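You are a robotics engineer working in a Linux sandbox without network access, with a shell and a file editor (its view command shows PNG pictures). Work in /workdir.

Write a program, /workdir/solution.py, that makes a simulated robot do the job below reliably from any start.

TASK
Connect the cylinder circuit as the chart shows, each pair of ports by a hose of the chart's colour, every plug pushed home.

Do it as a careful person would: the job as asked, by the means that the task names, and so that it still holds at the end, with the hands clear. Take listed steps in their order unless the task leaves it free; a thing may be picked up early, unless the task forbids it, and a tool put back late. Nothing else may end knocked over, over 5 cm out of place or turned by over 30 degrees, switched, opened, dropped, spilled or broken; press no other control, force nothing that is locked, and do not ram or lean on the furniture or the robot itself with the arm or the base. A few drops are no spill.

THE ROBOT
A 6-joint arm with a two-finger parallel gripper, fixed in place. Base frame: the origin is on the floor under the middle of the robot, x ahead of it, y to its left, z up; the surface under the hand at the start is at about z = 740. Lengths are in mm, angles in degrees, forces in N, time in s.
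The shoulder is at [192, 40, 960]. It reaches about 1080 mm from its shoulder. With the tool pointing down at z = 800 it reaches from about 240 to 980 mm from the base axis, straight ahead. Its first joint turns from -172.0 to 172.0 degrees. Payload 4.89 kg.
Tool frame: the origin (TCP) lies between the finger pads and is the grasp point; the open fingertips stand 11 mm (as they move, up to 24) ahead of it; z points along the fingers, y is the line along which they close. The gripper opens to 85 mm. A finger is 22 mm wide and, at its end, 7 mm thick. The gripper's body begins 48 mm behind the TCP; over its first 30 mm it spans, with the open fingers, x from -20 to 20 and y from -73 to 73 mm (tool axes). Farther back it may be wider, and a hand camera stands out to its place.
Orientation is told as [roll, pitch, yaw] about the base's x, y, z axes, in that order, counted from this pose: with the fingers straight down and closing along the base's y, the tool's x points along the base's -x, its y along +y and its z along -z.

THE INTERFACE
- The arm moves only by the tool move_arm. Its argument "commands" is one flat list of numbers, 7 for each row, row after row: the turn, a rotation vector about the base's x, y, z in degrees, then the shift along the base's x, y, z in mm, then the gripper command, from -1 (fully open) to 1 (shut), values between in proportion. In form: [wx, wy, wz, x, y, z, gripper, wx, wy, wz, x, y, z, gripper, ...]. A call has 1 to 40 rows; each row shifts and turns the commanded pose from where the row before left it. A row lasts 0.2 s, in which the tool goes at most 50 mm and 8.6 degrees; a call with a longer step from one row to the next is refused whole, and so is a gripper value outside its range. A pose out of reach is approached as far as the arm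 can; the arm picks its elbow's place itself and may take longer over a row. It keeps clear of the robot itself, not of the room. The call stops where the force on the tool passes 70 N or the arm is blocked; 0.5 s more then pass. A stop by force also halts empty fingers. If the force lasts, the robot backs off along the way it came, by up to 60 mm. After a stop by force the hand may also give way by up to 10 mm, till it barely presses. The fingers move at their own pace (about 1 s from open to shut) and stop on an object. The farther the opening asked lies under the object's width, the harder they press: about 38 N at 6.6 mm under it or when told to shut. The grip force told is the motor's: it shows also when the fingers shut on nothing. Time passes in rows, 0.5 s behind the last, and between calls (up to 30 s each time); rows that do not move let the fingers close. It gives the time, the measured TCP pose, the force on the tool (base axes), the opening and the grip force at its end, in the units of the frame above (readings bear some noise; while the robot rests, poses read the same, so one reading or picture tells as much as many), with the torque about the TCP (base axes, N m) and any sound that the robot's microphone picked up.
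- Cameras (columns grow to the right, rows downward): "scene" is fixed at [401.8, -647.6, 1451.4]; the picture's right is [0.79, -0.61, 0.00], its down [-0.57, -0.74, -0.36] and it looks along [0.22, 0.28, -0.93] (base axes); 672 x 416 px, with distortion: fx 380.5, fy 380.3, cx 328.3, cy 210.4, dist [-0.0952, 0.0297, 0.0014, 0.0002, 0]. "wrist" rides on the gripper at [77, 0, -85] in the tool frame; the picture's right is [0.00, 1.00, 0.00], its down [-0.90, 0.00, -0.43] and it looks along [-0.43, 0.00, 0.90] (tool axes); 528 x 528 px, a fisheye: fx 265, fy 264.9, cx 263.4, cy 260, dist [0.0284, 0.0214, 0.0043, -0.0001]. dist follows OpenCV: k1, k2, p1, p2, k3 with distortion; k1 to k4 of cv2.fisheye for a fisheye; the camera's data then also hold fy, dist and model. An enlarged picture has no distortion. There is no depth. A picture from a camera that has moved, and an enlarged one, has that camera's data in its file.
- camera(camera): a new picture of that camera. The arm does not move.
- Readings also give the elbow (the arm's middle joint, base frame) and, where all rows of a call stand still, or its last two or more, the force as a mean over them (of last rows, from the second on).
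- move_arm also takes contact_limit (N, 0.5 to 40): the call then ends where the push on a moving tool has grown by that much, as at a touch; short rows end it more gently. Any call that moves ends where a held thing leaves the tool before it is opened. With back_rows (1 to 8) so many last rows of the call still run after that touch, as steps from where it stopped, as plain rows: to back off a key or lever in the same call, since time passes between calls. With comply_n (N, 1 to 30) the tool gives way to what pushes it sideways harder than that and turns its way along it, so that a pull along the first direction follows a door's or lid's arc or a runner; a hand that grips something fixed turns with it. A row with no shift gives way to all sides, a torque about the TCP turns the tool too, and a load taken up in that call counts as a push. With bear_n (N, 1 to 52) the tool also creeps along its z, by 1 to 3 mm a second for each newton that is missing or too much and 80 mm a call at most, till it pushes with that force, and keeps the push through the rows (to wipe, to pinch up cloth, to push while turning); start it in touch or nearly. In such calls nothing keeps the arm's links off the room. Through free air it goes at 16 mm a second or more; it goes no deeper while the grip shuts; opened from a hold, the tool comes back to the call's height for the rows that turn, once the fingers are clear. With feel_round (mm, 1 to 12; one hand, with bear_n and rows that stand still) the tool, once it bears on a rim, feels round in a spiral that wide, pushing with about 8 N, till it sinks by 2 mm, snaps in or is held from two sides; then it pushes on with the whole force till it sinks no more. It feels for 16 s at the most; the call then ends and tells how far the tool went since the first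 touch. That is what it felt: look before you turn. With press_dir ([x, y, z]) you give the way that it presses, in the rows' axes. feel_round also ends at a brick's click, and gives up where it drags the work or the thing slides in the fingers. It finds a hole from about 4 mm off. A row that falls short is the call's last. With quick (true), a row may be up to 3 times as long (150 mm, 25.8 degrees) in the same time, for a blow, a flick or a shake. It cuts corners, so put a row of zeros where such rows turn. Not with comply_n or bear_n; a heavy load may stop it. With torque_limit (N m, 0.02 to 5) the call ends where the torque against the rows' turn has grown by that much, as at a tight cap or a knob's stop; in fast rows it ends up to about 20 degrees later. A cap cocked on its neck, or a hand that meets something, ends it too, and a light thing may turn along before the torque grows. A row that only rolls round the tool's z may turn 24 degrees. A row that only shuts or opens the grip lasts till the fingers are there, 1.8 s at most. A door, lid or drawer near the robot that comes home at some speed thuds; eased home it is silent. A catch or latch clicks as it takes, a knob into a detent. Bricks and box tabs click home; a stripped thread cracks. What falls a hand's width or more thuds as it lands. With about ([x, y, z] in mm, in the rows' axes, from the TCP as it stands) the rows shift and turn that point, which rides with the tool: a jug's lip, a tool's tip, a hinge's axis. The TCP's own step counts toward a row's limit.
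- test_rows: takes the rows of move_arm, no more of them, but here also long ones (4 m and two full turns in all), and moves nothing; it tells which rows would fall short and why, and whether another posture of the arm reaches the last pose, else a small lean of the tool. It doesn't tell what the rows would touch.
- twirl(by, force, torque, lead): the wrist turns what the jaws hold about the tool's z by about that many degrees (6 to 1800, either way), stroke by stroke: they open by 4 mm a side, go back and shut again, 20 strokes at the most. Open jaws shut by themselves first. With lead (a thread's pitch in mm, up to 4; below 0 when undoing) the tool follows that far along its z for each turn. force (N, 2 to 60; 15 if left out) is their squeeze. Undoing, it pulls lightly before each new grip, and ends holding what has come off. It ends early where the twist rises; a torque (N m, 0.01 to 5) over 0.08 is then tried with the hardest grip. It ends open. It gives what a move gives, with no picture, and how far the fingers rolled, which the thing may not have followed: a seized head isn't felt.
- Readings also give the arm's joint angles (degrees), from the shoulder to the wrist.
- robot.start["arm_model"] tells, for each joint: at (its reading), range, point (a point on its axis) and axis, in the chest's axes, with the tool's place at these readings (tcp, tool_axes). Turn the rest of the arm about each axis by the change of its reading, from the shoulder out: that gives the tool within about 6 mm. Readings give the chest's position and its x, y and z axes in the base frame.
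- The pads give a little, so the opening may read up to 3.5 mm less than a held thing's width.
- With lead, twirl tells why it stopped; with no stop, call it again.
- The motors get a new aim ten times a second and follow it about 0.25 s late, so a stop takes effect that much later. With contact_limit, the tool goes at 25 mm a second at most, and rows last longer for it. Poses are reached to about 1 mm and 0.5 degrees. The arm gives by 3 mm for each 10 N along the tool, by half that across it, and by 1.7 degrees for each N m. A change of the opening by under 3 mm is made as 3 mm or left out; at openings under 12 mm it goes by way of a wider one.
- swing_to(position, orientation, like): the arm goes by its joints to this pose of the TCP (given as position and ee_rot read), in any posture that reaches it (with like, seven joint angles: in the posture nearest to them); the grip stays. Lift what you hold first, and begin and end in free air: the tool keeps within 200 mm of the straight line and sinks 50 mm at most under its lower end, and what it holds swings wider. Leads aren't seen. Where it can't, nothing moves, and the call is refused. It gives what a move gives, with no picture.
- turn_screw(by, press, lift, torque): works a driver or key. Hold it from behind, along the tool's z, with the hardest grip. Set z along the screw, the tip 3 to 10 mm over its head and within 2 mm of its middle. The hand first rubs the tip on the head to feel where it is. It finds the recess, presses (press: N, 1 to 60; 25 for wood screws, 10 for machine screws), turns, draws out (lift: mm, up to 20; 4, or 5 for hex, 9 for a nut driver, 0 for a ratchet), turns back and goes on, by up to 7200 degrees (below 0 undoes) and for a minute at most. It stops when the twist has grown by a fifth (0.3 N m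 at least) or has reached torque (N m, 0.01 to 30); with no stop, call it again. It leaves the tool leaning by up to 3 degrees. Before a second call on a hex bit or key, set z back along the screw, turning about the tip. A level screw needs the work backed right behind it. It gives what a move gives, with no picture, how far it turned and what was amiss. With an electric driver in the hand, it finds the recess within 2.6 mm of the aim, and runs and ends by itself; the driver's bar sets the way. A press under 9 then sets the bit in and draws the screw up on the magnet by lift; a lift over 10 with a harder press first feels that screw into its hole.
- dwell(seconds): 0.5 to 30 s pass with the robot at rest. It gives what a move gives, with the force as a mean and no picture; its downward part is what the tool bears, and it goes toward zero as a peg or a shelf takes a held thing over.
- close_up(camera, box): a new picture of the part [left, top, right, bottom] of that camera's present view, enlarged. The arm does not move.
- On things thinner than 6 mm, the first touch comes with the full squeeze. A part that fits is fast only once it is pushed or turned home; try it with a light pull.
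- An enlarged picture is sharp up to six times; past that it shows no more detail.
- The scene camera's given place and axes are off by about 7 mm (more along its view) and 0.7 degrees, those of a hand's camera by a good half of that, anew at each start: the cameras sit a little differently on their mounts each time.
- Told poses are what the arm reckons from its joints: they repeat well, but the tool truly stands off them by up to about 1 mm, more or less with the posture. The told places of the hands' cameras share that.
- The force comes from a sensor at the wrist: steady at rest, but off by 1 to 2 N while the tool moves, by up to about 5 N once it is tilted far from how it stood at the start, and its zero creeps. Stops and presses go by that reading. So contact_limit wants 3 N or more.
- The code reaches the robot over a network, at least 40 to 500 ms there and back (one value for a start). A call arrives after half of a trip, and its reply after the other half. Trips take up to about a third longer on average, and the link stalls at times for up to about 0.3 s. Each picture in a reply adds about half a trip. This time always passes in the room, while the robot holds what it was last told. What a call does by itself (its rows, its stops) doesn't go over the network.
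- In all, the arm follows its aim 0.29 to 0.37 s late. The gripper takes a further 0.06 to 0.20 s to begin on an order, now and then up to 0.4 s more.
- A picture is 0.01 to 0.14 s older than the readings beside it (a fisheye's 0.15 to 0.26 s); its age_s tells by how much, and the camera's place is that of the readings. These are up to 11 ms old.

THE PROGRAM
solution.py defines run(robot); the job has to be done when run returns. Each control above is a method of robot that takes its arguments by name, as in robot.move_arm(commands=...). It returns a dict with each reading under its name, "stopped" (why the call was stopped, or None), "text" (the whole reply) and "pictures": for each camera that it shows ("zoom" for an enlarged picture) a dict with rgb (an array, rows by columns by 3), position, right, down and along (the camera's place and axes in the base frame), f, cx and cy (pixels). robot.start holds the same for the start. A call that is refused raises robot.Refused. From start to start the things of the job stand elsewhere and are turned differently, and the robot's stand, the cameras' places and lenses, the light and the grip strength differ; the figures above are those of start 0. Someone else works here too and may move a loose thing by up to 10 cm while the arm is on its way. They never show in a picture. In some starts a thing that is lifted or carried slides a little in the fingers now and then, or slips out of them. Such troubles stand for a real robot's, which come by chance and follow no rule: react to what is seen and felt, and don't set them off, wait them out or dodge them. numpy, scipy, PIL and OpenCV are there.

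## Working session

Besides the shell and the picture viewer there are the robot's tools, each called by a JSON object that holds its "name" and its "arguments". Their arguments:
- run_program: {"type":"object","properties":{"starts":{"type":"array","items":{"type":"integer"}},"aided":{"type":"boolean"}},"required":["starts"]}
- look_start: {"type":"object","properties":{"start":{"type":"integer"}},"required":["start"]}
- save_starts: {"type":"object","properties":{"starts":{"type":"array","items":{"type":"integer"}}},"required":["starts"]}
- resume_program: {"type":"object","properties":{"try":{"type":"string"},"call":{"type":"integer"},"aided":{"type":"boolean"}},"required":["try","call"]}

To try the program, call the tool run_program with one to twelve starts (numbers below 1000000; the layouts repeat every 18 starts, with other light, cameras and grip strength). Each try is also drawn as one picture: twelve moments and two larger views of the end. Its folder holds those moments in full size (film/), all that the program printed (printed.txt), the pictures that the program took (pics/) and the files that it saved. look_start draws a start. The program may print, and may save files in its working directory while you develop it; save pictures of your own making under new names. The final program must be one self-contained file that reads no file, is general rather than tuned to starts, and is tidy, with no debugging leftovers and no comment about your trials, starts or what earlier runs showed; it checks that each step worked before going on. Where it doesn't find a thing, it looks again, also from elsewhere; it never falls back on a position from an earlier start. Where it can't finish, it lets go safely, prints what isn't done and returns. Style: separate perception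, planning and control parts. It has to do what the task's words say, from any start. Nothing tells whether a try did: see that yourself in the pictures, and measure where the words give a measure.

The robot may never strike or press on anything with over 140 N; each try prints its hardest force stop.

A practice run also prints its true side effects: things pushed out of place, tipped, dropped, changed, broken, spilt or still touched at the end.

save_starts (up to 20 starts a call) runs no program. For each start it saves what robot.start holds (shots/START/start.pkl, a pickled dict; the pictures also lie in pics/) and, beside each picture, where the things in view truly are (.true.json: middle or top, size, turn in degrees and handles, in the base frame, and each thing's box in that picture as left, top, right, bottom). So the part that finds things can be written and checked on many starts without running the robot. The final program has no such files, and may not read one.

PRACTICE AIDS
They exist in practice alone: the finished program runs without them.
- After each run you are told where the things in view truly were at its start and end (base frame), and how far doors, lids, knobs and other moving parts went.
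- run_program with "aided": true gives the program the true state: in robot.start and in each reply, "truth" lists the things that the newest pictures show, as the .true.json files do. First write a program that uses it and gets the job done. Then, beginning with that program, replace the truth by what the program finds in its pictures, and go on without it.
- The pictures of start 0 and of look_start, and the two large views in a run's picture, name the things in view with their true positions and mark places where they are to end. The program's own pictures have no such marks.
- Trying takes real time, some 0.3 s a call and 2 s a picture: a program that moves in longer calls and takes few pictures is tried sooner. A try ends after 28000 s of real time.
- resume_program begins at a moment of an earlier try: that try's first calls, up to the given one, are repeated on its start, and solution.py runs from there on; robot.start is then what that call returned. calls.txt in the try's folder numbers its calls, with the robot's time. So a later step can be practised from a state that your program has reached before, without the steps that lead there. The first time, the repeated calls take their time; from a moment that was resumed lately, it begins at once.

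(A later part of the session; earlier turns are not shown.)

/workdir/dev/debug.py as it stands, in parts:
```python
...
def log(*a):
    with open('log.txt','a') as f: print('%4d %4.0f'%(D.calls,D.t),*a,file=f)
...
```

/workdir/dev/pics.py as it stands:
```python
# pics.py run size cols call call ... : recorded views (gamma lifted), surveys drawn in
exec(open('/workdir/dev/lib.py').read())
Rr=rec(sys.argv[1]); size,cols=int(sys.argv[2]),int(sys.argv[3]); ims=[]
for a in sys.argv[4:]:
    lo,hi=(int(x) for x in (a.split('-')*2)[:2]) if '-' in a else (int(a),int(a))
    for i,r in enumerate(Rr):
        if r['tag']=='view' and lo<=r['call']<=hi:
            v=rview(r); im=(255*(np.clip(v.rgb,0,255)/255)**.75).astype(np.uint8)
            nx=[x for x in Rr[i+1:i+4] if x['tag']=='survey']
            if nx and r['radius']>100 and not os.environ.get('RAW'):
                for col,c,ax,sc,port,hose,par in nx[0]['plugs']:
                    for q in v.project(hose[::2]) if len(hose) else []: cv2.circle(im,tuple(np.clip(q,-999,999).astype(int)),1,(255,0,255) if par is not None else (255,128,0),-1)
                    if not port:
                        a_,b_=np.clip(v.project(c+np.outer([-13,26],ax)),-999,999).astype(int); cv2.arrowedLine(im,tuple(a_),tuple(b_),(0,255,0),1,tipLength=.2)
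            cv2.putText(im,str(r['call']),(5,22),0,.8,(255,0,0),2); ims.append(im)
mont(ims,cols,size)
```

{"name": "run_program", "arguments": {"starts": [19,22,24,25,28,29,30,31,32,33,34,35], "aided": true}}

```text
start 19: the program ran to its end; ended at 1683 s after 588 calls; force stops 0; side effects: none; picture: runs/013_start19/film.png
truly, at the start (base frame, mm): blue hose middle [736.0, -98.0, 743.0]; blue hose plug middle [660.0, -163.0, 747.0], turned -33.0 degrees; blue hose plug middle [695.0, -189.0, 747.0], turned 142.0 degrees; yellow hose middle [725.0, -212.0, 745.0]; yellow hose plug middle [629.0, -239.0, 747.0], turned -59.0 degrees; yellow hose plug middle [652.0, -276.0, 747.0], turned 121.0 degrees; blue hose middle [772.0, -230.0, 743.0]; blue hose plug middle [738.0, -324.0, 747.0], turned -2.0 degrees; blue hose plug middle [781.0, -329.0, 747.0], turned 172.0 degrees; black hose middle [873.0, -361.0, 743.0]; black hose plug middle [785.0, -408.0, 747.0], turned -47.0 degrees; black hose plug middle [814.0, -441.0, 747.0], turned 130.0 degrees; blue hose middle [215.0, -675.0, 743.0]; blue hose plug middle [277.0, -598.0, 747.0], turned 122.0 degrees; blue hose plug middle [305.0, -633.0, 747.0], turned 128.0 degrees; yellow hose middle [296.0, -727.0, 743.0]
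truly, at the end (base frame, mm): blue hose middle [583.0, -323.0, 823.0]; blue hose plug middle [507.0, -371.0, 799.0], turned 74.0 degrees; blue hose plug middle [613.0, -346.0, 799.0], turned -178.0 degrees; yellow hose middle [665.0, -432.0, 841.0]; yellow hose plug middle [599.0, -432.0, 799.0], turned 86.0 degrees; yellow hose plug middle [647.0, -380.0, 799.0], turned 176.0 degrees; blue hose middle [494.0, -454.0, 880.0]; blue hose plug middle [474.0, -403.0, 799.0], turned 10.0 degrees; blue hose plug middle [540.0, -469.0, 799.0], turned 87.0 degrees; black hose middle [651.0, -496.0, 804.0]; black hose plug middle [594.0, -486.0, 799.0], turned 165.0 degrees; black hose plug middle [708.0, -484.0, 799.0], turned 180.0 degrees; blue hose middle [456.0, -501.0, 871.0]; blue hose plug middle [442.0, -436.0, 799.0], turned 12.0 degrees; blue hose plug middle [417.0, -541.0, 799.0], turned -72.0 degrees; yellow hose middle [520.0, -570.0, 837.0]

start 22: the program ran to its end; ended at 1559 s after 547 calls; force stops 0; side effects: none; picture: runs/013_start22/film.png
truly, at the start (base frame, mm): blue hose middle [773.0, 6.0, 743.0]; blue hose plug middle [686.0, -42.0, 747.0], turned -45.0 degrees; blue hose plug middle [715.0, -75.0, 747.0], turned 131.0 degrees; yellow hose middle [851.0, -84.0, 743.0]; yellow hose plug middle [758.0, -119.0, 747.0], turned -56.0 degrees; yellow hose plug middle [782.0, -155.0, 747.0], turned 122.0 degrees; blue hose middle [929.0, -89.0, 743.0]; blue hose plug middle [845.0, -141.0, 747.0], turned -43.0 degrees; blue hose plug middle [875.0, -173.0, 747.0], turned 133.0 degrees; black hose middle [965.0, -137.0, 743.0]; black hose plug middle [892.0, -205.0, 747.0], turned -31.0 degrees; black hose plug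 middle [929.0, -230.0, 747.0], turned 145.0 degrees; blue hose middle [331.0, -532.0, 743.0]; blue hose plug middle [338.0, -433.0, 747.0], turned 157.0 degrees; blue hose plug middle [380.0, -446.0, 747.0], turned 163.0 degrees; yellow hose middle [425.0, -592.0, 743.0]
truly, at the end (base frame, mm): blue hose middle [585.0, -298.0, 885.0]; blue hose plug middle [610.0, -327.0, 799.0], turned 42.0 degrees; blue hose plug middle [545.0, -262.0, 799.0], turned -120.0 degrees; yellow hose middle [656.0, -269.0, 813.0]; yellow hose plug middle [717.0, -239.0, 799.0], turned -89.0 degrees; yellow hose plug middle [670.0, -291.0, 799.0], turned 150.0 degrees; blue hose middle [638.0, -253.0, 863.0]; blue hose plug middle [683.0, -205.0, 799.0], turned 172.0 degrees; blue hose plug middle [578.0, -230.0, 799.0], turned -78.0 degrees; black hose middle [725.0, -342.0, 804.0]; black hose plug middle [779.0, -343.0, 799.0], turned -171.0 degrees; black hose plug middle [664.0, -344.0, 799.0], turned 157.0 degrees; blue hose middle [464.0, -369.0, 823.0]; blue hose plug middle [513.0, -295.0, 799.0], turned 14.0 degrees; blue hose plug middle [488.0, -400.0, 799.0], turned -100.0 degrees; yellow hose middle [594.0, -442.0, 835.0]

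start 24: the program ran to its end; ended at 2900 s after 1087 calls; force stops 0; side effects: none; picture: runs/013_start24/film.png
truly, at the start (base frame, mm): blue hose middle [658.0, 17.0, 743.0]; blue hose plug middle [598.0, -62.0, 747.0], turned 150.0 degrees; blue hose plug middle [638.0, -80.0, 747.0], turned 155.0 degrees; yellow hose middle [782.0, -44.0, 743.0]; yellow hose plug middle [695.0, -92.0, 747.0], turned -47.0 degrees; yellow hose plug middle [725.0, -125.0, 747.0], turned 131.0 degrees; blue hose middle [799.0, -128.0, 743.0]; blue hose plug middle [715.0, -181.0, 747.0], turned -41.0 degrees; blue hose plug middle [746.0, -212.0, 747.0], turned 134.0 degrees; black hose middle [919.0, -174.0, 743.0]; black hose plug middle [823.0, -201.0, 747.0], turned -60.0 degrees; black hose plug middle [844.0, -239.0, 747.0], turned 117.0 degrees; blue hose middle [251.0, -481.0, 743.0]; blue hose plug middle [273.0, -384.0, 747.0], turned 149.0 degrees; blue hose plug middle [313.0, -403.0, 747.0], turned 154.0 degrees; yellow hose middle [332.0, -578.0, 745.0]
truly, at the end (base frame, mm): blue hose middle [570.0, -189.0, 796.0]; blue hose plug middle [508.0, -230.0, 800.0], turned 75.0 degrees; blue hose plug middle [612.0, -205.0, 799.0], turned -170.0 degrees; yellow hose middle [664.0, -292.0, 847.0]; yellow hose plug middle [599.0, -291.0, 799.0], turned 95.0 degrees; yellow hose plug middle [646.0, -239.0, 799.0], turned 170.0 degrees; blue hose middle [510.0, -316.0, 811.0]; blue hose plug middle [540.0, -327.0, 799.0], turned 67.0 degrees; blue hose plug middle [474.0, -262.0, 800.0], turned -127.0 degrees; black hose middle [653.0, -302.0, 818.0]; black hose plug middle [594.0, -344.0, 799.0], turned -169.0 degrees; black hose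 plug middle [708.0, -343.0, 798.0], turned 53.0 degrees; blue hose middle [456.0, -353.0, 839.0]; blue hose plug middle [442.0, -295.0, 799.0], turned -8.0 degrees; blue hose plug middle [417.0, -400.0, 799.0], turned -82.0 degrees; yellow hose middle [365.0, -424.0, 795.0]
Not done: the yellow hose from red 2 to valve 12.

start 25: the program ran to its end; ended at 1769 s after 634 calls; force stops 0; side effects: none; picture: runs/013_start25/film.png
truly, at the start (base frame, mm): blue hose middle [736.0, -8.0, 743.0]; blue hose plug middle [642.0, -40.0, 747.0], turned -55.0 degrees; blue hose plug middle [665.0, -77.0, 747.0], turned 121.0 degrees; yellow hose middle [785.0, -80.0, 743.0]; yellow hose plug middle [691.0, -111.0, 747.0], turned -58.0 degrees; yellow hose plug middle [714.0, -149.0, 747.0], turned 120.0 degrees; blue hose middle [843.0, -108.0, 743.0]; blue hose plug middle [760.0, -163.0, 747.0], turned -40.0 degrees; blue hose plug middle [791.0, -194.0, 747.0], turned 135.0 degrees; black hose middle [915.0, -193.0, 743.0]; black hose plug middle [861.0, -277.0, 747.0], turned -18.0 degrees; black hose plug middle [903.0, -292.0, 747.0], turned 159.0 degrees; blue hose middle [261.0, -519.0, 747.0]; blue hose plug middle [276.0, -422.0, 747.0], turned -33.0 degrees; blue hose plug middle [317.0, -437.0, 747.0], turned -19.0 degrees; yellow hose middle [238.0, -491.0, 743.0]
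truly, at the end (base frame, mm): blue hose middle [584.0, -183.0, 819.0]; blue hose plug middle [507.0, -230.0, 798.0], turned 74.0 degrees; blue hose plug middle [612.0, -205.0, 799.0], turned -172.0 degrees; yellow hose middle [664.0, -290.0, 850.0]; yellow hose plug middle [599.0, -290.0, 799.0], turned 84.0 degrees; yellow hose plug middle [646.0, -239.0, 799.0], turned -170.0 degrees; blue hose middle [502.0, -286.0, 805.0]; blue hose plug middle [474.0, -262.0, 799.0], turned 179.0 degrees; blue hose plug middle [540.0, -327.0, 799.0], turned 90.0 degrees; black hose middle [655.0, -393.0, 843.0]; black hose plug middle [708.0, -343.0, 799.0], turned -16.0 degrees; black hose plug middle [593.0, -344.0, 799.0], turned -179.0 degrees; blue hose middle [390.0, -369.0, 825.0]; blue hose plug middle [442.0, -295.0, 799.0], turned -3.0 degrees; blue hose plug middle [417.0, -400.0, 799.0], turned -99.0 degrees; yellow hose middle [515.0, -444.0, 850.0]

start 28: the program ran to its end; ended at 2651 s after 1008 calls; force stops 0; side effects: none; picture: runs/013_start28/film.png
truly, at the start (base frame, mm): blue hose middle [699.0, -19.0, 743.0]; blue hose plug middle [640.0, -99.0, 747.0], turned -17.0 degrees; blue hose plug middle [681.0, -116.0, 747.0], turned 156.0 degrees; yellow hose middle [784.0, -140.0, 743.0]; yellow hose plug middle [695.0, -184.0, 747.0], turned -49.0 degrees; yellow hose plug middle [723.0, -218.0, 747.0], turned 129.0 degrees; blue hose middle [847.0, -206.0, 743.0]; blue hose plug middle [756.0, -246.0, 747.0], turned -50.0 degrees; blue hose plug middle [782.0, -282.0, 747.0], turned 126.0 degrees; black hose middle [905.0, -284.0, 743.0]; black hose plug middle [810.0, -311.0, 747.0], turned -59.0 degrees; black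 hose plug middle [831.0, -350.0, 747.0], turned 117.0 degrees; blue hose middle [202.0, -586.0, 743.0]; blue hose plug middle [244.0, -496.0, 747.0], turned 136.0 degrees; blue hose plug middle [279.0, -523.0, 747.0], turned 142.0 degrees; yellow hose middle [303.0, -646.0, 743.0]
truly, at the end (base frame, mm): blue hose middle [571.0, -327.0, 859.0]; blue hose plug middle [507.0, -300.0, 799.0], turned 120.0 degrees; blue hose plug middle [613.0, -276.0, 799.0], turned 129.0 degrees; yellow hose middle [666.0, -367.0, 841.0]; yellow hose plug middle [647.0, -310.0, 799.0], turned 21.0 degrees; yellow hose plug middle [599.0, -361.0, 799.0], turned -172.0 degrees; blue hose middle [536.0, -345.0, 843.0]; blue hose plug middle [474.0, -333.0, 799.0], turned -164.0 degrees; blue hose plug middle [540.0, -398.0, 799.0], turned -163.0 degrees; black hose middle [656.0, -381.0, 822.0]; black hose plug middle [708.0, -414.0, 799.0], turned 79.0 degrees; black hose plug middle [594.0, -415.0, 799.0], turned -166.0 degrees; blue hose middle [472.0, -430.0, 842.0]; blue hose plug middle [442.0, -365.0, 799.0], turned 3.0 degrees; blue hose plug middle [417.0, -471.0, 799.0], turned -10.0 degrees; yellow hose middle [440.0, -442.0, 819.0]

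start 29: the program ran to its end; ended at 1441 s after 562 calls; force stops 0; side effects: none; picture: runs/013_start29/film.png
truly, at the start (base frame, mm): blue hose middle [698.0, -117.0, 743.0]; blue hose plug middle [621.0, -181.0, 747.0], turned -34.0 degrees; blue hose plug middle [656.0, -208.0, 747.0], turned 142.0 degrees; yellow hose middle [832.0, -123.0, 743.0]; yellow hose plug middle [756.0, -186.0, 747.0], turned -37.0 degrees; yellow hose plug middle [791.0, -213.0, 747.0], turned 141.0 degrees; blue hose middle [827.0, -223.0, 743.0]; blue hose plug middle [756.0, -292.0, 747.0], turned -30.0 degrees; blue hose plug middle [792.0, -316.0, 747.0], turned 146.0 degrees; black hose middle [908.0, -317.0, 743.0]; black hose plug middle [814.0, -350.0, 747.0], turned -56.0 degrees; black hose plug middle [837.0, -387.0, 747.0], turned 121.0 degrees; blue hose middle [208.0, -621.0, 743.0]; blue hose plug middle [261.0, -538.0, 747.0], turned 128.0 degrees; blue hose plug middle [292.0, -569.0, 747.0], turned 134.0 degrees; yellow hose middle [336.0, -709.0, 743.0]
truly, at the end (base frame, mm): blue hose middle [618.0, -290.0, 817.0]; blue hose plug middle [543.0, -336.0, 798.0], turned 74.0 degrees; blue hose plug middle [648.0, -311.0, 799.0], turned -169.0 degrees; yellow hose middle [688.0, -409.0, 849.0]; yellow hose plug middle [682.0, -345.0, 799.0], turned 180.0 degrees; yellow hose plug middle [634.0, -396.0, 799.0], turned -112.0 degrees; blue hose middle [538.0, -446.0, 816.0]; blue hose plug middle [575.0, -433.0, 798.0], turned 90.0 degrees; blue hose plug middle [511.0, -368.0, 799.0], turned -124.0 degrees; black hose middle [693.0, -416.0, 812.0]; black hose plug middle [629.0, -450.0, 799.0], turned 177.0 degrees; black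 hose plug middle [743.0, -449.0, 799.0], turned 68.0 degrees; blue hose middle [424.0, -475.0, 833.0]; blue hose plug middle [477.0, -401.0, 799.0], turned -6.0 degrees; blue hose plug middle [453.0, -506.0, 799.0], turned -89.0 degrees; yellow hose middle [554.0, -556.0, 840.0]

start 30: the program ran to its end; ended at 1583 s after 574 calls; force stops 0; side effects: none; picture: runs/013_start30/film.png
truly, at the start (base frame, mm): blue hose middle [803.0, -68.0, 743.0]; blue hose plug middle [731.0, -137.0, 747.0], turned -29.0 degrees; blue hose plug middle [768.0, -161.0, 747.0], turned 146.0 degrees; yellow hose middle [895.0, -113.0, 743.0]; yellow hose plug middle [830.0, -187.0, 747.0], turned -27.0 degrees; yellow hose plug middle [869.0, -208.0, 747.0], turned 151.0 degrees; blue hose middle [994.0, -162.0, 743.0]; blue hose plug middle [914.0, -221.0, 747.0], turned -37.0 degrees; blue hose plug middle [948.0, -250.0, 747.0], turned 139.0 degrees; black hose middle [1002.0, -260.0, 743.0]; black hose plug middle [940.0, -337.0, 747.0], turned -24.0 degrees; black hose plug middle [979.0, -357.0, 747.0], turned 153.0 degrees; blue hose middle [370.0, -608.0, 743.0]; blue hose plug middle [370.0, -509.0, 747.0], turned 161.0 degrees; blue hose plug middle [413.0, -519.0, 747.0], turned 166.0 degrees; yellow hose middle [472.0, -663.0, 743.0]
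truly, at the end (base frame, mm): blue hose middle [641.0, -392.0, 883.0]; blue hose plug middle [681.0, -398.0, 799.0], turned 46.0 degrees; blue hose plug middle [616.0, -333.0, 799.0], turned 170.0 degrees; yellow hose middle [808.0, -360.0, 848.0]; yellow hose plug middle [741.0, -362.0, 799.0], turned 86.0 degrees; yellow hose plug middle [788.0, -310.0, 799.0], turned 169.0 degrees; blue hose middle [710.0, -289.0, 807.0]; blue hose plug middle [754.0, -276.0, 799.0], turned -160.0 degrees; blue hose plug middle [648.0, -300.0, 799.0], turned -169.0 degrees; black hose middle [795.0, -378.0, 815.0]; black hose plug middle [735.0, -415.0, 799.0], turned -173.0 degrees; black hose plug middle [849.0, -414.0, 799.0], turned 92.0 degrees; blue hose middle [608.0, -432.0, 859.0]; blue hose plug middle [583.0, -366.0, 799.0], turned 2.0 degrees; blue hose plug middle [559.0, -471.0, 799.0], turned -48.0 degrees; yellow hose middle [636.0, -438.0, 833.0]

start 31: the program ran to its end; ended at 2076 s after 759 calls; force stops 0; side effects: none; picture: runs/013_start31/film.png
truly, at the start (base frame, mm): blue hose middle [788.0, -162.0, 743.0]; blue hose plug middle [693.0, -193.0, 747.0], turned -56.0 degrees; blue hose plug middle [716.0, -230.0, 747.0], turned 120.0 degrees; yellow hose middle [812.0, -256.0, 743.0]; yellow hose plug middle [720.0, -291.0, 747.0], turned -55.0 degrees; yellow hose plug middle [744.0, -328.0, 747.0], turned 123.0 degrees; blue hose middle [879.0, -325.0, 743.0]; blue hose plug middle [784.0, -354.0, 747.0], turned -57.0 degrees; blue hose plug middle [806.0, -392.0, 747.0], turned 119.0 degrees; black hose middle [970.0, -323.0, 743.0]; black hose plug middle [883.0, -371.0, 747.0], turned -48.0 degrees; black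 hose plug middle [912.0, -404.0, 747.0], turned 131.0 degrees; blue hose middle [279.0, -696.0, 743.0]; blue hose plug middle [338.0, -617.0, 747.0], turned 124.0 degrees; blue hose plug middle [367.0, -650.0, 747.0], turned 130.0 degrees; yellow hose middle [298.0, -773.0, 746.0]
truly, at the end (base frame, mm): blue hose middle [617.0, -419.0, 870.0]; blue hose plug middle [542.0, -407.0, 799.0], turned 84.0 degrees; blue hose plug middle [648.0, -382.0, 799.0], turned 129.0 degrees; yellow hose middle [632.0, -440.0, 875.0]; yellow hose plug middle [682.0, -416.0, 799.0], turned 122.0 degrees; yellow hose plug middle [634.0, -467.0, 799.0], turned 110.0 degrees; blue hose middle [575.0, -451.0, 867.0]; blue hose plug middle [575.0, -504.0, 799.0], turned 119.0 degrees; blue hose plug middle [510.0, -439.0, 799.0], turned -126.0 degrees; black hose middle [688.0, -490.0, 808.0]; black hose plug middle [629.0, -521.0, 799.0], turned -161.0 degrees; black hose plug middle [743.0, -520.0, 799.0], turned 92.0 degrees; blue hose middle [467.0, -526.0, 881.0]; blue hose plug middle [453.0, -577.0, 799.0], turned -99.0 degrees; blue hose plug middle [477.0, -472.0, 799.0], turned 164.0 degrees; yellow hose middle [546.0, -620.0, 826.0]

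start 32: the program ran to its end; ended at 1545 s after 606 calls; force stops 0; side effects: none; picture: runs/013_start32/film.png
truly, at the start (base frame, mm): blue hose middle [681.0, 102.0, 743.0]; blue hose plug middle [609.0, 33.0, 747.0], turned -29.0 degrees; blue hose plug middle [646.0, 9.0, 747.0], turned 146.0 degrees; yellow hose middle [753.0, 42.0, 743.0]; yellow hose plug middle [673.0, -15.0, 747.0], turned -40.0 degrees; yellow hose plug middle [706.0, -44.0, 747.0], turned 138.0 degrees; blue hose middle [826.0, -27.0, 743.0]; blue hose plug middle [754.0, -95.0, 747.0], turned -30.0 degrees; blue hose plug middle [790.0, -120.0, 747.0], turned 145.0 degrees; black hose middle [984.0, -60.0, 743.0]; black hose plug middle [888.0, -83.0, 747.0], turned -62.0 degrees; black hose plug middle [907.0, -123.0, 747.0], turned 115.0 degrees; blue hose middle [272.0, -367.0, 743.0]; blue hose plug middle [342.0, -297.0, 747.0], turned 116.0 degrees; blue hose plug middle [366.0, -335.0, 747.0], turned 121.0 degrees; yellow hose middle [354.0, -478.0, 743.0]
truly, at the end (base frame, mm): blue hose middle [618.0, -78.0, 816.0]; blue hose plug middle [543.0, -124.0, 799.0], turned 75.0 degrees; blue hose plug middle [648.0, -99.0, 799.0], turned -170.0 degrees; yellow hose middle [692.0, -197.0, 842.0]; yellow hose plug middle [682.0, -133.0, 799.0], turned 161.0 degrees; yellow hose plug middle [634.0, -185.0, 799.0], turned -139.0 degrees; blue hose middle [592.0, -178.0, 825.0]; blue hose plug middle [510.0, -157.0, 799.0], turned 77.0 degrees; blue hose plug middle [575.0, -221.0, 799.0], turned 160.0 degrees; black hose middle [709.0, -212.0, 809.0]; black hose plug middle [629.0, -238.0, 799.0], turned 46.0 degrees; black hose plug middle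 [743.0, -237.0, 799.0], turned -154.0 degrees; blue hose middle [427.0, -262.0, 821.0]; blue hose plug middle [477.0, -189.0, 799.0], turned -3.0 degrees; blue hose plug middle [453.0, -294.0, 799.0], turned -100.0 degrees; yellow hose middle [559.0, -334.0, 839.0]

start 33: the program ran to its end; ended at 2289 s after 804 calls; force stops 0; side effects: none; picture: runs/013_start33/film.png
truly, at the start (base frame, mm): blue hose middle [779.0, 17.0, 743.0]; blue hose plug middle [697.0, -40.0, 747.0], turned -38.0 degrees; blue hose plug middle [730.0, -69.0, 747.0], turned 137.0 degrees; yellow hose middle [843.0, -103.0, 744.0]; yellow hose plug middle [747.0, -127.0, 747.0], turned -63.0 degrees; yellow hose plug middle [767.0, -166.0, 747.0], turned -63.0 degrees; blue hose middle [924.0, -78.0, 743.0]; blue hose plug middle [851.0, -146.0, 747.0], turned 147.0 degrees; blue hose plug middle [888.0, -171.0, 747.0], turned 145.0 degrees; black hose middle [964.0, -157.0, 743.0]; black hose plug middle [898.0, -231.0, 747.0], turned -27.0 degrees; black hose plug middle [936.0, -253.0, 747.0], turned 150.0 degrees; blue hose middle [312.0, -507.0, 743.0]; blue hose plug middle [357.0, -418.0, 747.0], turned 137.0 degrees; blue hose plug middle [391.0, -447.0, 747.0], turned 140.0 degrees; yellow hose middle [367.0, -553.0, 743.0]
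truly, at the end (base frame, mm): blue hose middle [571.0, -341.0, 857.0]; blue hose plug middle [545.0, -263.0, 799.0], turned -5.0 degrees; blue hose plug middle [610.0, -328.0, 799.0], turned -5.0 degrees; yellow hose middle [727.0, -301.0, 850.0]; yellow hose plug middle [717.0, -239.0, 799.0], turned -168.0 degrees; yellow hose plug middle [670.0, -291.0, 799.0], turned -116.0 degrees; blue hose middle [659.0, -245.0, 849.0]; blue hose plug middle [683.0, -205.0, 799.0], turned 18.0 degrees; blue hose plug middle [578.0, -230.0, 799.0], turned -132.0 degrees; black hose middle [727.0, -327.0, 806.0]; black hose plug middle [664.0, -344.0, 799.0], turned 169.0 degrees; black hose plug middle [779.0, -343.0, 799.0], turned 115.0 degrees; blue hose middle [522.0, -358.0, 878.0]; blue hose plug middle [488.0, -400.0, 799.0], turned 57.0 degrees; blue hose plug middle [513.0, -295.0, 799.0], turned -127.0 degrees; yellow hose middle [559.0, -394.0, 883.0]

start 34: the program ran to its end; ended at 1723 s after 611 calls; force stops 0; side effects: none; picture: runs/013_start34/film.png
truly, at the start (base frame, mm): blue hose middle [812.0, -79.0, 743.0]; blue hose plug middle [713.0, -87.0, 747.0], turned 104.0 degrees; blue hose plug middle [726.0, -129.0, 747.0], turned 106.0 degrees; yellow hose middle [870.0, -117.0, 743.0]; yellow hose plug middle [776.0, -146.0, 747.0], turned -59.0 degrees; yellow hose plug middle [798.0, -184.0, 747.0], turned 118.0 degrees; blue hose middle [923.0, -122.0, 745.0]; blue hose plug middle [850.0, -189.0, 747.0], turned -48.0 degrees; blue hose plug middle [884.0, -214.0, 747.0], turned -34.0 degrees; black hose middle [1008.0, -240.0, 743.0]; black hose plug middle [910.0, -255.0, 747.0], turned -66.0 degrees; black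 hose plug middle [926.0, -296.0, 747.0], turned 110.0 degrees; blue hose middle [356.0, -584.0, 743.0]; blue hose plug middle [366.0, -486.0, 747.0], turned -14.0 degrees; blue hose plug middle [408.0, -500.0, 747.0], turned 161.0 degrees; yellow hose middle [414.0, -599.0, 747.0]
truly, at the end (base frame, mm): blue hose middle [602.0, -378.0, 819.0]; blue hose plug middle [646.0, -363.0, 799.0], turned 96.0 degrees; blue hose plug middle [580.0, -298.0, 799.0], turned -165.0 degrees; yellow hose middle [761.0, -336.0, 847.0]; yellow hose plug middle [752.0, -274.0, 799.0], turned 170.0 degrees; yellow hose plug middle [705.0, -326.0, 799.0], turned -123.0 degrees; blue hose middle [690.0, -219.0, 817.0]; blue hose plug middle [613.0, -265.0, 798.0], turned 83.0 degrees; blue hose plug middle [718.0, -240.0, 799.0], turned -172.0 degrees; black hose middle [764.0, -416.0, 872.0]; black hose plug middle [814.0, -378.0, 798.0], turned 19.0 degrees; black hose plug middle [699.0, -380.0, 799.0], turned -175.0 degrees; blue hose middle [497.0, -405.0, 823.0]; blue hose plug middle [548.0, -330.0, 799.0], turned -5.0 degrees; blue hose plug middle [523.0, -436.0, 799.0], turned -100.0 degrees; yellow hose middle [579.0, -472.0, 814.0]

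start 35: the program ran to its end; ended at 1503 s after 586 calls; force stops 0; side effects: none; picture: runs/013_start35/film.png
truly, at the start (base frame, mm): blue hose middle [756.0, 64.0, 743.0]; blue hose plug middle [679.0, 0.0, 747.0], turned -34.0 degrees; blue hose plug middle [714.0, -27.0, 747.0], turned 142.0 degrees; yellow hose middle [810.0, 19.0, 743.0]; yellow hose plug middle [751.0, -61.0, 747.0], turned -22.0 degrees; yellow hose plug middle [791.0, -78.0, 747.0], turned 156.0 degrees; blue hose middle [902.0, -99.0, 743.0]; blue hose plug middle [806.0, -128.0, 747.0], turned -57.0 degrees; blue hose plug middle [828.0, -166.0, 747.0], turned 119.0 degrees; black hose middle [967.0, -155.0, 743.0]; black hose plug middle [875.0, -194.0, 747.0], turned -52.0 degrees; black hose plug middle [901.0, -230.0, 747.0], turned 125.0 degrees; blue hose middle [269.0, -493.0, 743.0]; blue hose plug middle [298.0, -398.0, 747.0], turned 148.0 degrees; blue hose plug middle [336.0, -420.0, 747.0], turned 150.0 degrees; yellow hose middle [299.0, -515.0, 748.0]
truly, at the end (base frame, mm): blue hose middle [618.0, -146.0, 821.0]; blue hose plug middle [543.0, -195.0, 799.0], turned 76.0 degrees; blue hose plug middle [648.0, -170.0, 799.0], turned -171.0 degrees; yellow hose middle [692.0, -267.0, 848.0]; yellow hose plug middle [682.0, -204.0, 799.0], turned 171.0 degrees; yellow hose plug middle [634.0, -255.0, 799.0], turned -149.0 degrees; blue hose middle [526.0, -310.0, 826.0]; blue hose plug middle [575.0, -292.0, 799.0], turned 90.0 degrees; blue hose plug middle [510.0, -227.0, 799.0], turned 143.0 degrees; black hose middle [690.0, -281.0, 808.0]; black hose plug middle [629.0, -309.0, 799.0], turned -171.0 degrees; black hose plug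 middle [743.0, -308.0, 799.0], turned 97.0 degrees; blue hose middle [494.0, -325.0, 870.0]; blue hose plug middle [478.0, -260.0, 799.0], turned 2.0 degrees; blue hose plug middle [452.0, -365.0, 799.0], turned -60.0 degrees; yellow hose middle [537.0, -408.0, 865.0]
```

```bash
cd /workdir; cat > dev/ov <<'E'
#!/bin/bash
# overview of troubles in a run, one paragraph each
for r in "$@"; do echo "== $r"; grep -E "SETBACK|PUT|END|pop|Error|thud|SHED|HOSE|RESEAT|ANEW|LOST \['|=====" /workdir/runs/$r/log.txt | sed -E "s/^ *([0-9]+) +[0-9]+ +/\1 /; s/ +/ /g; s/SETBACK (the )?/!/; s/BY HOSE.*/TUG/; s/PUT DOWN.*/put/; s/HEARD //; s/^[0-9]+ ===== \('([^']*)', '([^']*)'.*/<\1-\2>/; s/valve /v/g; s/other end of the .* hose is not found/no-end/; s/plug cannot be gripped/no-grip/; s/something is in the fingers' way/in-way/; s/fingers did not shut on the plug alone/bad-gap/; s/review: unseen//; s/SHED.*/SHED/" | tr '\n' ';' | sed 's/;/; /g'; echo; done
E
dev/ov 013_start{19,22,24,25,28,29,30,31,32,33,34,35}
```

```text
== 013_start19
<v4-A>; 42 TUG; 49 put; <v2-B>; <P2-v1>; <green 2-v14>; 279 TUG; 286 put; <red 2-v12>; <P1-green 1>; <P3-red 1>; 504 TUG; 511 put; 588 END cpu 146 missing []; 
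== 013_start22
<v4-A>; <v2-B>; 109 TUG; 116 put; <P2-v1>; <green 2-v14>; <red 2-v12>; 334 TUG; 342 put; <P1-green 1>; <P3-red 1>; 547 END cpu 141 missing []; 
== 013_start24
<v4-A>; <v2-B>; 101 !black hose is not where it was; 139 !black hose is not where it was; 185 !in-way; 199 TUG; 206 put; <P2-v1>; <green 2-v14>; <red 2-v12>; 426 TUG; 434 put; 448 TUG; 456 put; 472 TUG; 481 put; 498 TUG; 505 put; 548 !no-end; 555 !no-end; <P1-green 1>; <P3-red 1>; <red 2-v12>; 709 TUG; 716 !arm was held up; 721 LAY ANEW; 728 pop; 732 !arm was held up; 777 !no-grip; 801 !arm was held up; 849 TUG; 856 !arm was held up; 874 TUG; 876 !in-way; 900 thud; 901 !plug slipped out; 943 !plug is not where it was; 957 TUG; 964 !arm was held up; 982 TUG; 989 put; 1005 TUG; 1012 put; 1061 !arm was held up; 1084 put; 1087 END cpu 352 missing [('red 2', 'v12', 'yellow')]; 
== 013_start25
<v4-A>; <v2-B>; 141 TUG; 148 !arm was held up; 174 put; 194 !bad-gap; 197 LAY ANEW; 204 pop; <P2-v1>; 267 TUG; 274 put; <green 2-v14>; <red 2-v12>; <P1-green 1>; 490 TUG; 497 put; <P3-red 1>; 634 END cpu 160 missing []; 
== 013_start28
<v4-A>; 42 TUG; 49 put; <v2-B>; 171 TUG; 178 !arm was held up; 196 TUG; 203 !arm was held up; 229 !there is no way to carry the plug; 234 LAY ANEW; 241 pop; 269 TUG; 276 put; 285 !no-end; <P2-v1>; 347 SHED; 350 SHED; 353 SHED; <green 2-v14>; 373 !yellow hose is not where it was; 375 SHED; 378 SHED; 381 SHED; <P2-v1>; 513 RESEAT P2; 520 pop; 539 RESEAT v1; 546 pop; <red 2-v12>; <P1-green 1>; <P3-red 1>; 711 TUG; 718 put; <v2-B>; 842 put; 845 LAY ANEW; 852 pop; 879 TUG; 886 !arm was held up; 897 !no-end; 904 !no-end; 905 LAY ANEW; 912 pop; 944 !bad-gap; 960 TUG; 967 !arm was held up; 1008 END cpu 238 missing []; 
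== 013_start29
<v4-A>; <v2-B>; 110 TUG; 117 put; <P2-v1>; <green 2-v14>; <red 2-v12>; 342 TUG; 350 put; <P1-green 1>; <P3-red 1>; 562 END cpu 143 missing []; 
== 013_start30
<v4-A>; 40 !no-grip; <v2-B>; <P2-v1>; <green 2-v14>; 258 TUG; 266 put; <red 2-v12>; <P1-green 1>; <P3-red 1>; 493 TUG; 500 put; 574 END cpu 143 missing []; 
== 013_start31
<v4-A>; 50 put; <v2-B>; <P2-v1>; 210 TUG; 217 put; 242 put; <green 2-v14>; 341 !in-way; 358 !in-way; 366 !yellow hose is not where it was; 411 TUG; 419 put; <red 2-v12>; <P1-green 1>; 598 TUG; 605 put; <P3-red 1>; 759 END cpu 192 missing []; 
== 013_start32
<v4-A>; 50 put; <v2-B>; 133 TUG; 140 put; <P2-v1>; <green 2-v14>; 319 !no-end; 337 !bad-gap; <red 2-v12>; 391 TUG; 400 put; <P1-green 1>; <P3-red 1>; 606 END cpu 156 missing []; 
== 013_start33
<v4-A>; 42 TUG; 49 put; <v2-B>; 163 TUG; 170 !arm was held up; 188 TUG; 195 put; 211 TUG; 218 !arm was held up; 223 LAY ANEW; 230 pop; <P2-v1>; 333 put; 349 TUG; 356 put; 372 TUG; 379 !arm was held up; 384 LAY ANEW; 391 pop; 424 !in-way; 448 put; <green 2-v14>; 464 TUG; 472 put; <red 2-v12>; <P1-green 1>; <P3-red 1>; 691 TUG; 699 put; <P2-v1>; 804 END cpu 204 missing []; 
== 013_start34
<v4-A>; 50 put; <v2-B>; <P2-v1>; 200 TUG; 207 put; <green 2-v14>; 329 put; <red 2-v12>; <P1-green 1>; 452 TUG; 459 put; <P3-red 1>; 611 END cpu 156 missing []; 
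== 013_start35
<v4-A>; <v2-B>; 109 TUG; 116 put; <P2-v1>; <green 2-v14>; 307 put; <red 2-v12>; 358 TUG; 366 put; <P1-green 1>; <P3-red 1>; 586 END cpu 145 missing []; 
```

```bash
cd /workdir && cat > dev/lg <<'E'
#!/bin/bash
# lg run from to [width]
awk -v a=$2 -v b=$3 '$1>=a && $1<=b' /workdir/runs/$1/log.txt | grep -vE "HEARD snap$|^ *[0-9]+ +[0-9]+ +\[|  fit 2|hold lean" | sed -E 's/^ *([0-9]+) +[0-9]+ +/\1 /; s/ +/ /g; s/\[ /[/g; s/\.[0-9]? / /g; s/\.[0-9]?\]/]/g; s/ q \[.*//; s/ring-model.*//; s/TRUE-est/T/; s/: the force on the tool.*commanded pos//; s/move_arm//' | cut -c1-${4:-170}
E
dev/lg 013_start24 95 206; dev/lg 013_start24 412 560;  dev/lg 013_start24 695 905
```

```text
95 review: unseen [] LOST []
95 loops 4-A n62 top55
95 ===== ('valve 2', 'B', 'black')
101 survey [322 74 -40] 
101 SETBACK the black hose is not where it was
109 survey [-300 -60 -45] 
115 survey [-300 160 -45] 
121 survey [300 -60 -45] bla[257 99 -42] h166 e3 s0.47 L0.67|bla[258 81 -40] h152 e-5 s0.46 L0.67
127 survey [300 160 -45] bla[258 81 -41] h151 e7 s0.48
133 survey [0 0 -45] bla[258 80 -41] h-25 e-5 s0.53 L0.59|bla[256 99 -41] h165 e0 s0.50 L0.59
139 survey [323 74 -43] 
139 SETBACK the black hose is not where it was
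146 survey [-300 -60 -45] 
152 survey [-300 160 -45] 
158 survey [300 -60 -45] bla[258 81 -40] h152 e-5 s0.47 L0.68|bla[257 100 -41] h165 e5 s0.47 L0.68
164 survey [300 160 -45] 
170 survey [0 0 -45] bla[258 80 -41] h156 e4 s0.53|bla[256 99 -41] h164 e1 s0.52
176 survey [323 74 -42] bla[258 81 -40] h150 e0 s0.47 L0.86|bla[257 99 -41] h170 e6 s0.41 L0.86
183 fit 3 bla[259 81 -41 ] h153 e0 s0.52 L0.86 
183 take lean 30 back 0 gap 27 cost 12 rpy [14 60 -165]
185 STOP  4 stopped in row 6 [1.3, 2.9, 2]
185 SETBACK something is in the fingers' way
193 survey [324 74 -43] bla[258 81 -41] h153 e-5 s0.44 L0.88|bla[257 100 -43 ] h166 e0 s0.43 L0.88
199 BY HOSE take lean 90 back 1 gap 27 cost 8 rpy [0 0 32]
203 held 2 34 [-0 0 0]
206 PUT DOWN at [219 180 -39]
413 review: unseen [] LOST []
413 loops 4-A n61 top57| 2-B n58 top54|P2- 1 n64 top59| 2-14 n61 top69
413 ===== ('red 2', 'valve 12', 'yellow')
419 survey [300 16 -40] yel[232 -5 -39] h-97 e5 s0.79 L0.94|yel[254 -3 -40] h-69 e5 s0.75 L0.94
426 BY HOSE take lean 90 back 1 gap 27 cost 8 rpy [0 0 130]
430 held 3 35 [0 0 0]
434 PUT DOWN at [380 -0 -39]
442 survey [314 7 -30] yel[422 -25 -39] h-30 e-8 s0.71 L0.93|yel[407 -39 -38] h-54 e1 s0.71 L0.93
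448 BY HOSE take lean 90 back 0 gap 27 cost 8 rpy [-0 0 -12]
452 held 3 34 [0 0 0]
456 PUT DOWN at [280 -19 -39]
465 survey [342 -16 -27] yel[262 -65 -39] h-110 e-6 s0.77 L0.95|yel[244 -52 -38] h-137 e-2 s0.77 L0.95
472 BY HOSE take lean 90 back 0 gap 27 cost 8 rpy [-0 0 -90]
476 held 3 34 [-0 0 -0]
481 PUT DOWN at [219 59 -39]
490 survey [244 6 -28] yel[173 73 -26] h160 e2 s0.79 L0.95|yel[170 50 -27] h-164 e9 s0.78 L0.95|yel[202 59 -21] h167 e-51 s0.42
498 BY HOSE take lean 90 back 1 gap 27 cost 9 rpy [0 0 63]
502 held 2 35 [0 0 0]
505 PUT DOWN at [280 159 -40 ]
514 survey [236 113 -23] yel[163 114 -25] h-167 e20 s0.73 L0.93|yel[195 129 -29] h-125 e29 s0.68 L0.93
522 fit 3 yel[163 114 -26] h-167 e15 s0.81 L0.93 
522 take lean 50 back 0 gap 27 cost 3 rpy [11 55 -115]
526 held 14 34 [0 0 -0]
527 LAY valve 12 spot [271 111 -38] phi 25 side -74 rows 74 top 382
533 push valve 12 h -75 from [-7 -28] 
548 survey [190 73 -20 ] 
548 SETBACK the other end of the yellow hose is not found
548 STEEP OUT [9 -0 43]
555 survey [190 73 -20 ] yel[36 21 1 ] h54 e-7 s0.63
555 SETBACK the other end of the yellow hose is not found
556 ===== ('P1', 'green 1', 'blue')
696 review: unseen [] LOST []
696 loops 4-A n59 top56| 2-B n59 top55|P2- 1 n82 top94| 2-14 n61 top68| 2-12 n73 top130|P1- 1 n61 top51|P3- 1 n61 top148
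696 ===== ('red 2', 'valve 12', 'yellow')
702 survey [36 -40 -20 ] yel[36 21 0 ] h56 e-17 s0.59 L0.87>valve 12
709 BY HOSE take lean 90 back 1 gap 27 cost 11 rpy [-0 0 -52]
713 held 2 34 [-0 0 -0]
714 STOP  12 stopped in row 19: the force on the tool changed by as much as was asked; the commanded po [1.6, 4.8, -3]
716 SETBACK the arm was held up
721 LAY ANEW
724 take lean 30 back 0 gap 27 cost 2 rpy [0 -30 55]
728 HEARD pop
728 held 14 34 [0 0 1]
729 LAY valve 12 spot [285 74 -38] phi 15 side 155 rows 88 top 377
730 STOP  12 stopped in row 4 [2.2, 5.3, -3]
732 SETBACK the arm was held up
743 survey [-300 -60 -45] yel[-143 16 80] h113 e74 s0.44 L0.31>valve 14
749 survey [-300 160 -45] 
755 survey [300 -60 -45] yel[73 16 7] h58 e6 s0.68|yel[57 -43 -20] h-37 e-25 s0.55
761 survey [300 160 -45] 
767 survey [0 0 -45] yel[72 17 7] h58 e-5 s0.62|yel[-84 28 82 ] h-137 e87 s0.45
773 survey [46 -4 -13] yel[72 17 6] h58 e-1 s0.75 L0.69|yel[57 -44 -21] h-36 e-35 s0.65 L0.69
777 SETBACK the plug cannot be gripped
777 STEEP OUT [0 0 45]
784 survey [26 -32 -13] yel[72 17 7] h58 e-1 s0.70
792 fit 3 yel[72 17 7] h59 e0 s0.72 
792 take lean 50 back 0 gap 21 cost 11 rpy [-9 40 98]
794 STOP  4 stopped in row 7 [2.0, 1.9, 5]
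797 held 14 34 [-2 0 3]
798 LAY red 2 spot [362 -6 -38] phi -4 side 135 rows 125 top 568
799 STOP  12 stopped in row 5 [4.7, 5.9, -2]
801 SETBACK the arm was held up
803 STOP  5 stopped in row 3 [1.7, 2.9, 5]
812 survey [-300 -60 -45] yel[-143 17 73] h93 e-79 s0.47|yel[-125 65 57] h-133 e-15 s0.42
818 survey [-300 160 -45] 
824 survey [300 -60 -45] yel[71 15 6] h63 e5 s0.55
830 survey [300 160 -45] yel[71 14 6 ] h65 e5 s0.48
836 survey [0 0 -45] yel[71 15 7] h64 e15 s0.54|yel[70 -55 -25] h-37 e-13 s0.47|yel[-84 28 83] h-134 e87 s0.46
842 survey [51 -9 -14 ] yel[70 -55 -25] h-38 e-21 s0.58
849 BY HOSE take lean 90 back 1 gap 27 cost 23 rpy [-0 0 -21]
853 STOP  25 stopped in row 4 [0.9, 0.0, 2]
853 held 2 34 [4 0 1 ]
854 STOP  12 stopped in row 12: the force on the tool changed by as much as was asked; the commanded po [-4.5, -0.7, -2]
856 SETBACK the arm was held up
867 survey [10 -65 -13] yel[75 -5 -2] h52 e-6 s0.61 L0.66|yel[74 -64 -24] h-24 e-14 s0.60 L0.66
874 BY HOSE take lean 90 back 0 gap 27 cost 29 rpy [0 -0 158]
876 STOP  4 stopped in row 7 [-1.3, 1.6, 4]
876 SETBACK something is in the fingers' way
885 survey [30 -45 -17] yel[75 -5 -2] h55 e1 s0.63 L0.69|yel[74 -64 -25 ] h-23 e-11 s0.55 L0.69
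894 fit 3 yel[75 -5 -3] h54 e0 s0.67 L0.69 
894 take lean 45 back 0 gap 27 cost 29 rpy [0 45 116]
898 held 14 34 [-0 0 1]
899 LAY red 2 spot [310 -67 -38] phi -24 side 135 rows 127 top 563
900 HEARD thud
900 STOP  12 stopped in row 7: the held thing left the tool; the commanded pose is now the measured one [1.1, 1.4, 2]
901 SETBACK the plug slipped out
```

```bash
cd /workdir && python3 dev/pics.py 013_start24 310 5 99 101 137 139 177 183 422 442 444 466 468 492 494 513 546 548 553 555 703 705
```

```text
(no output)
```

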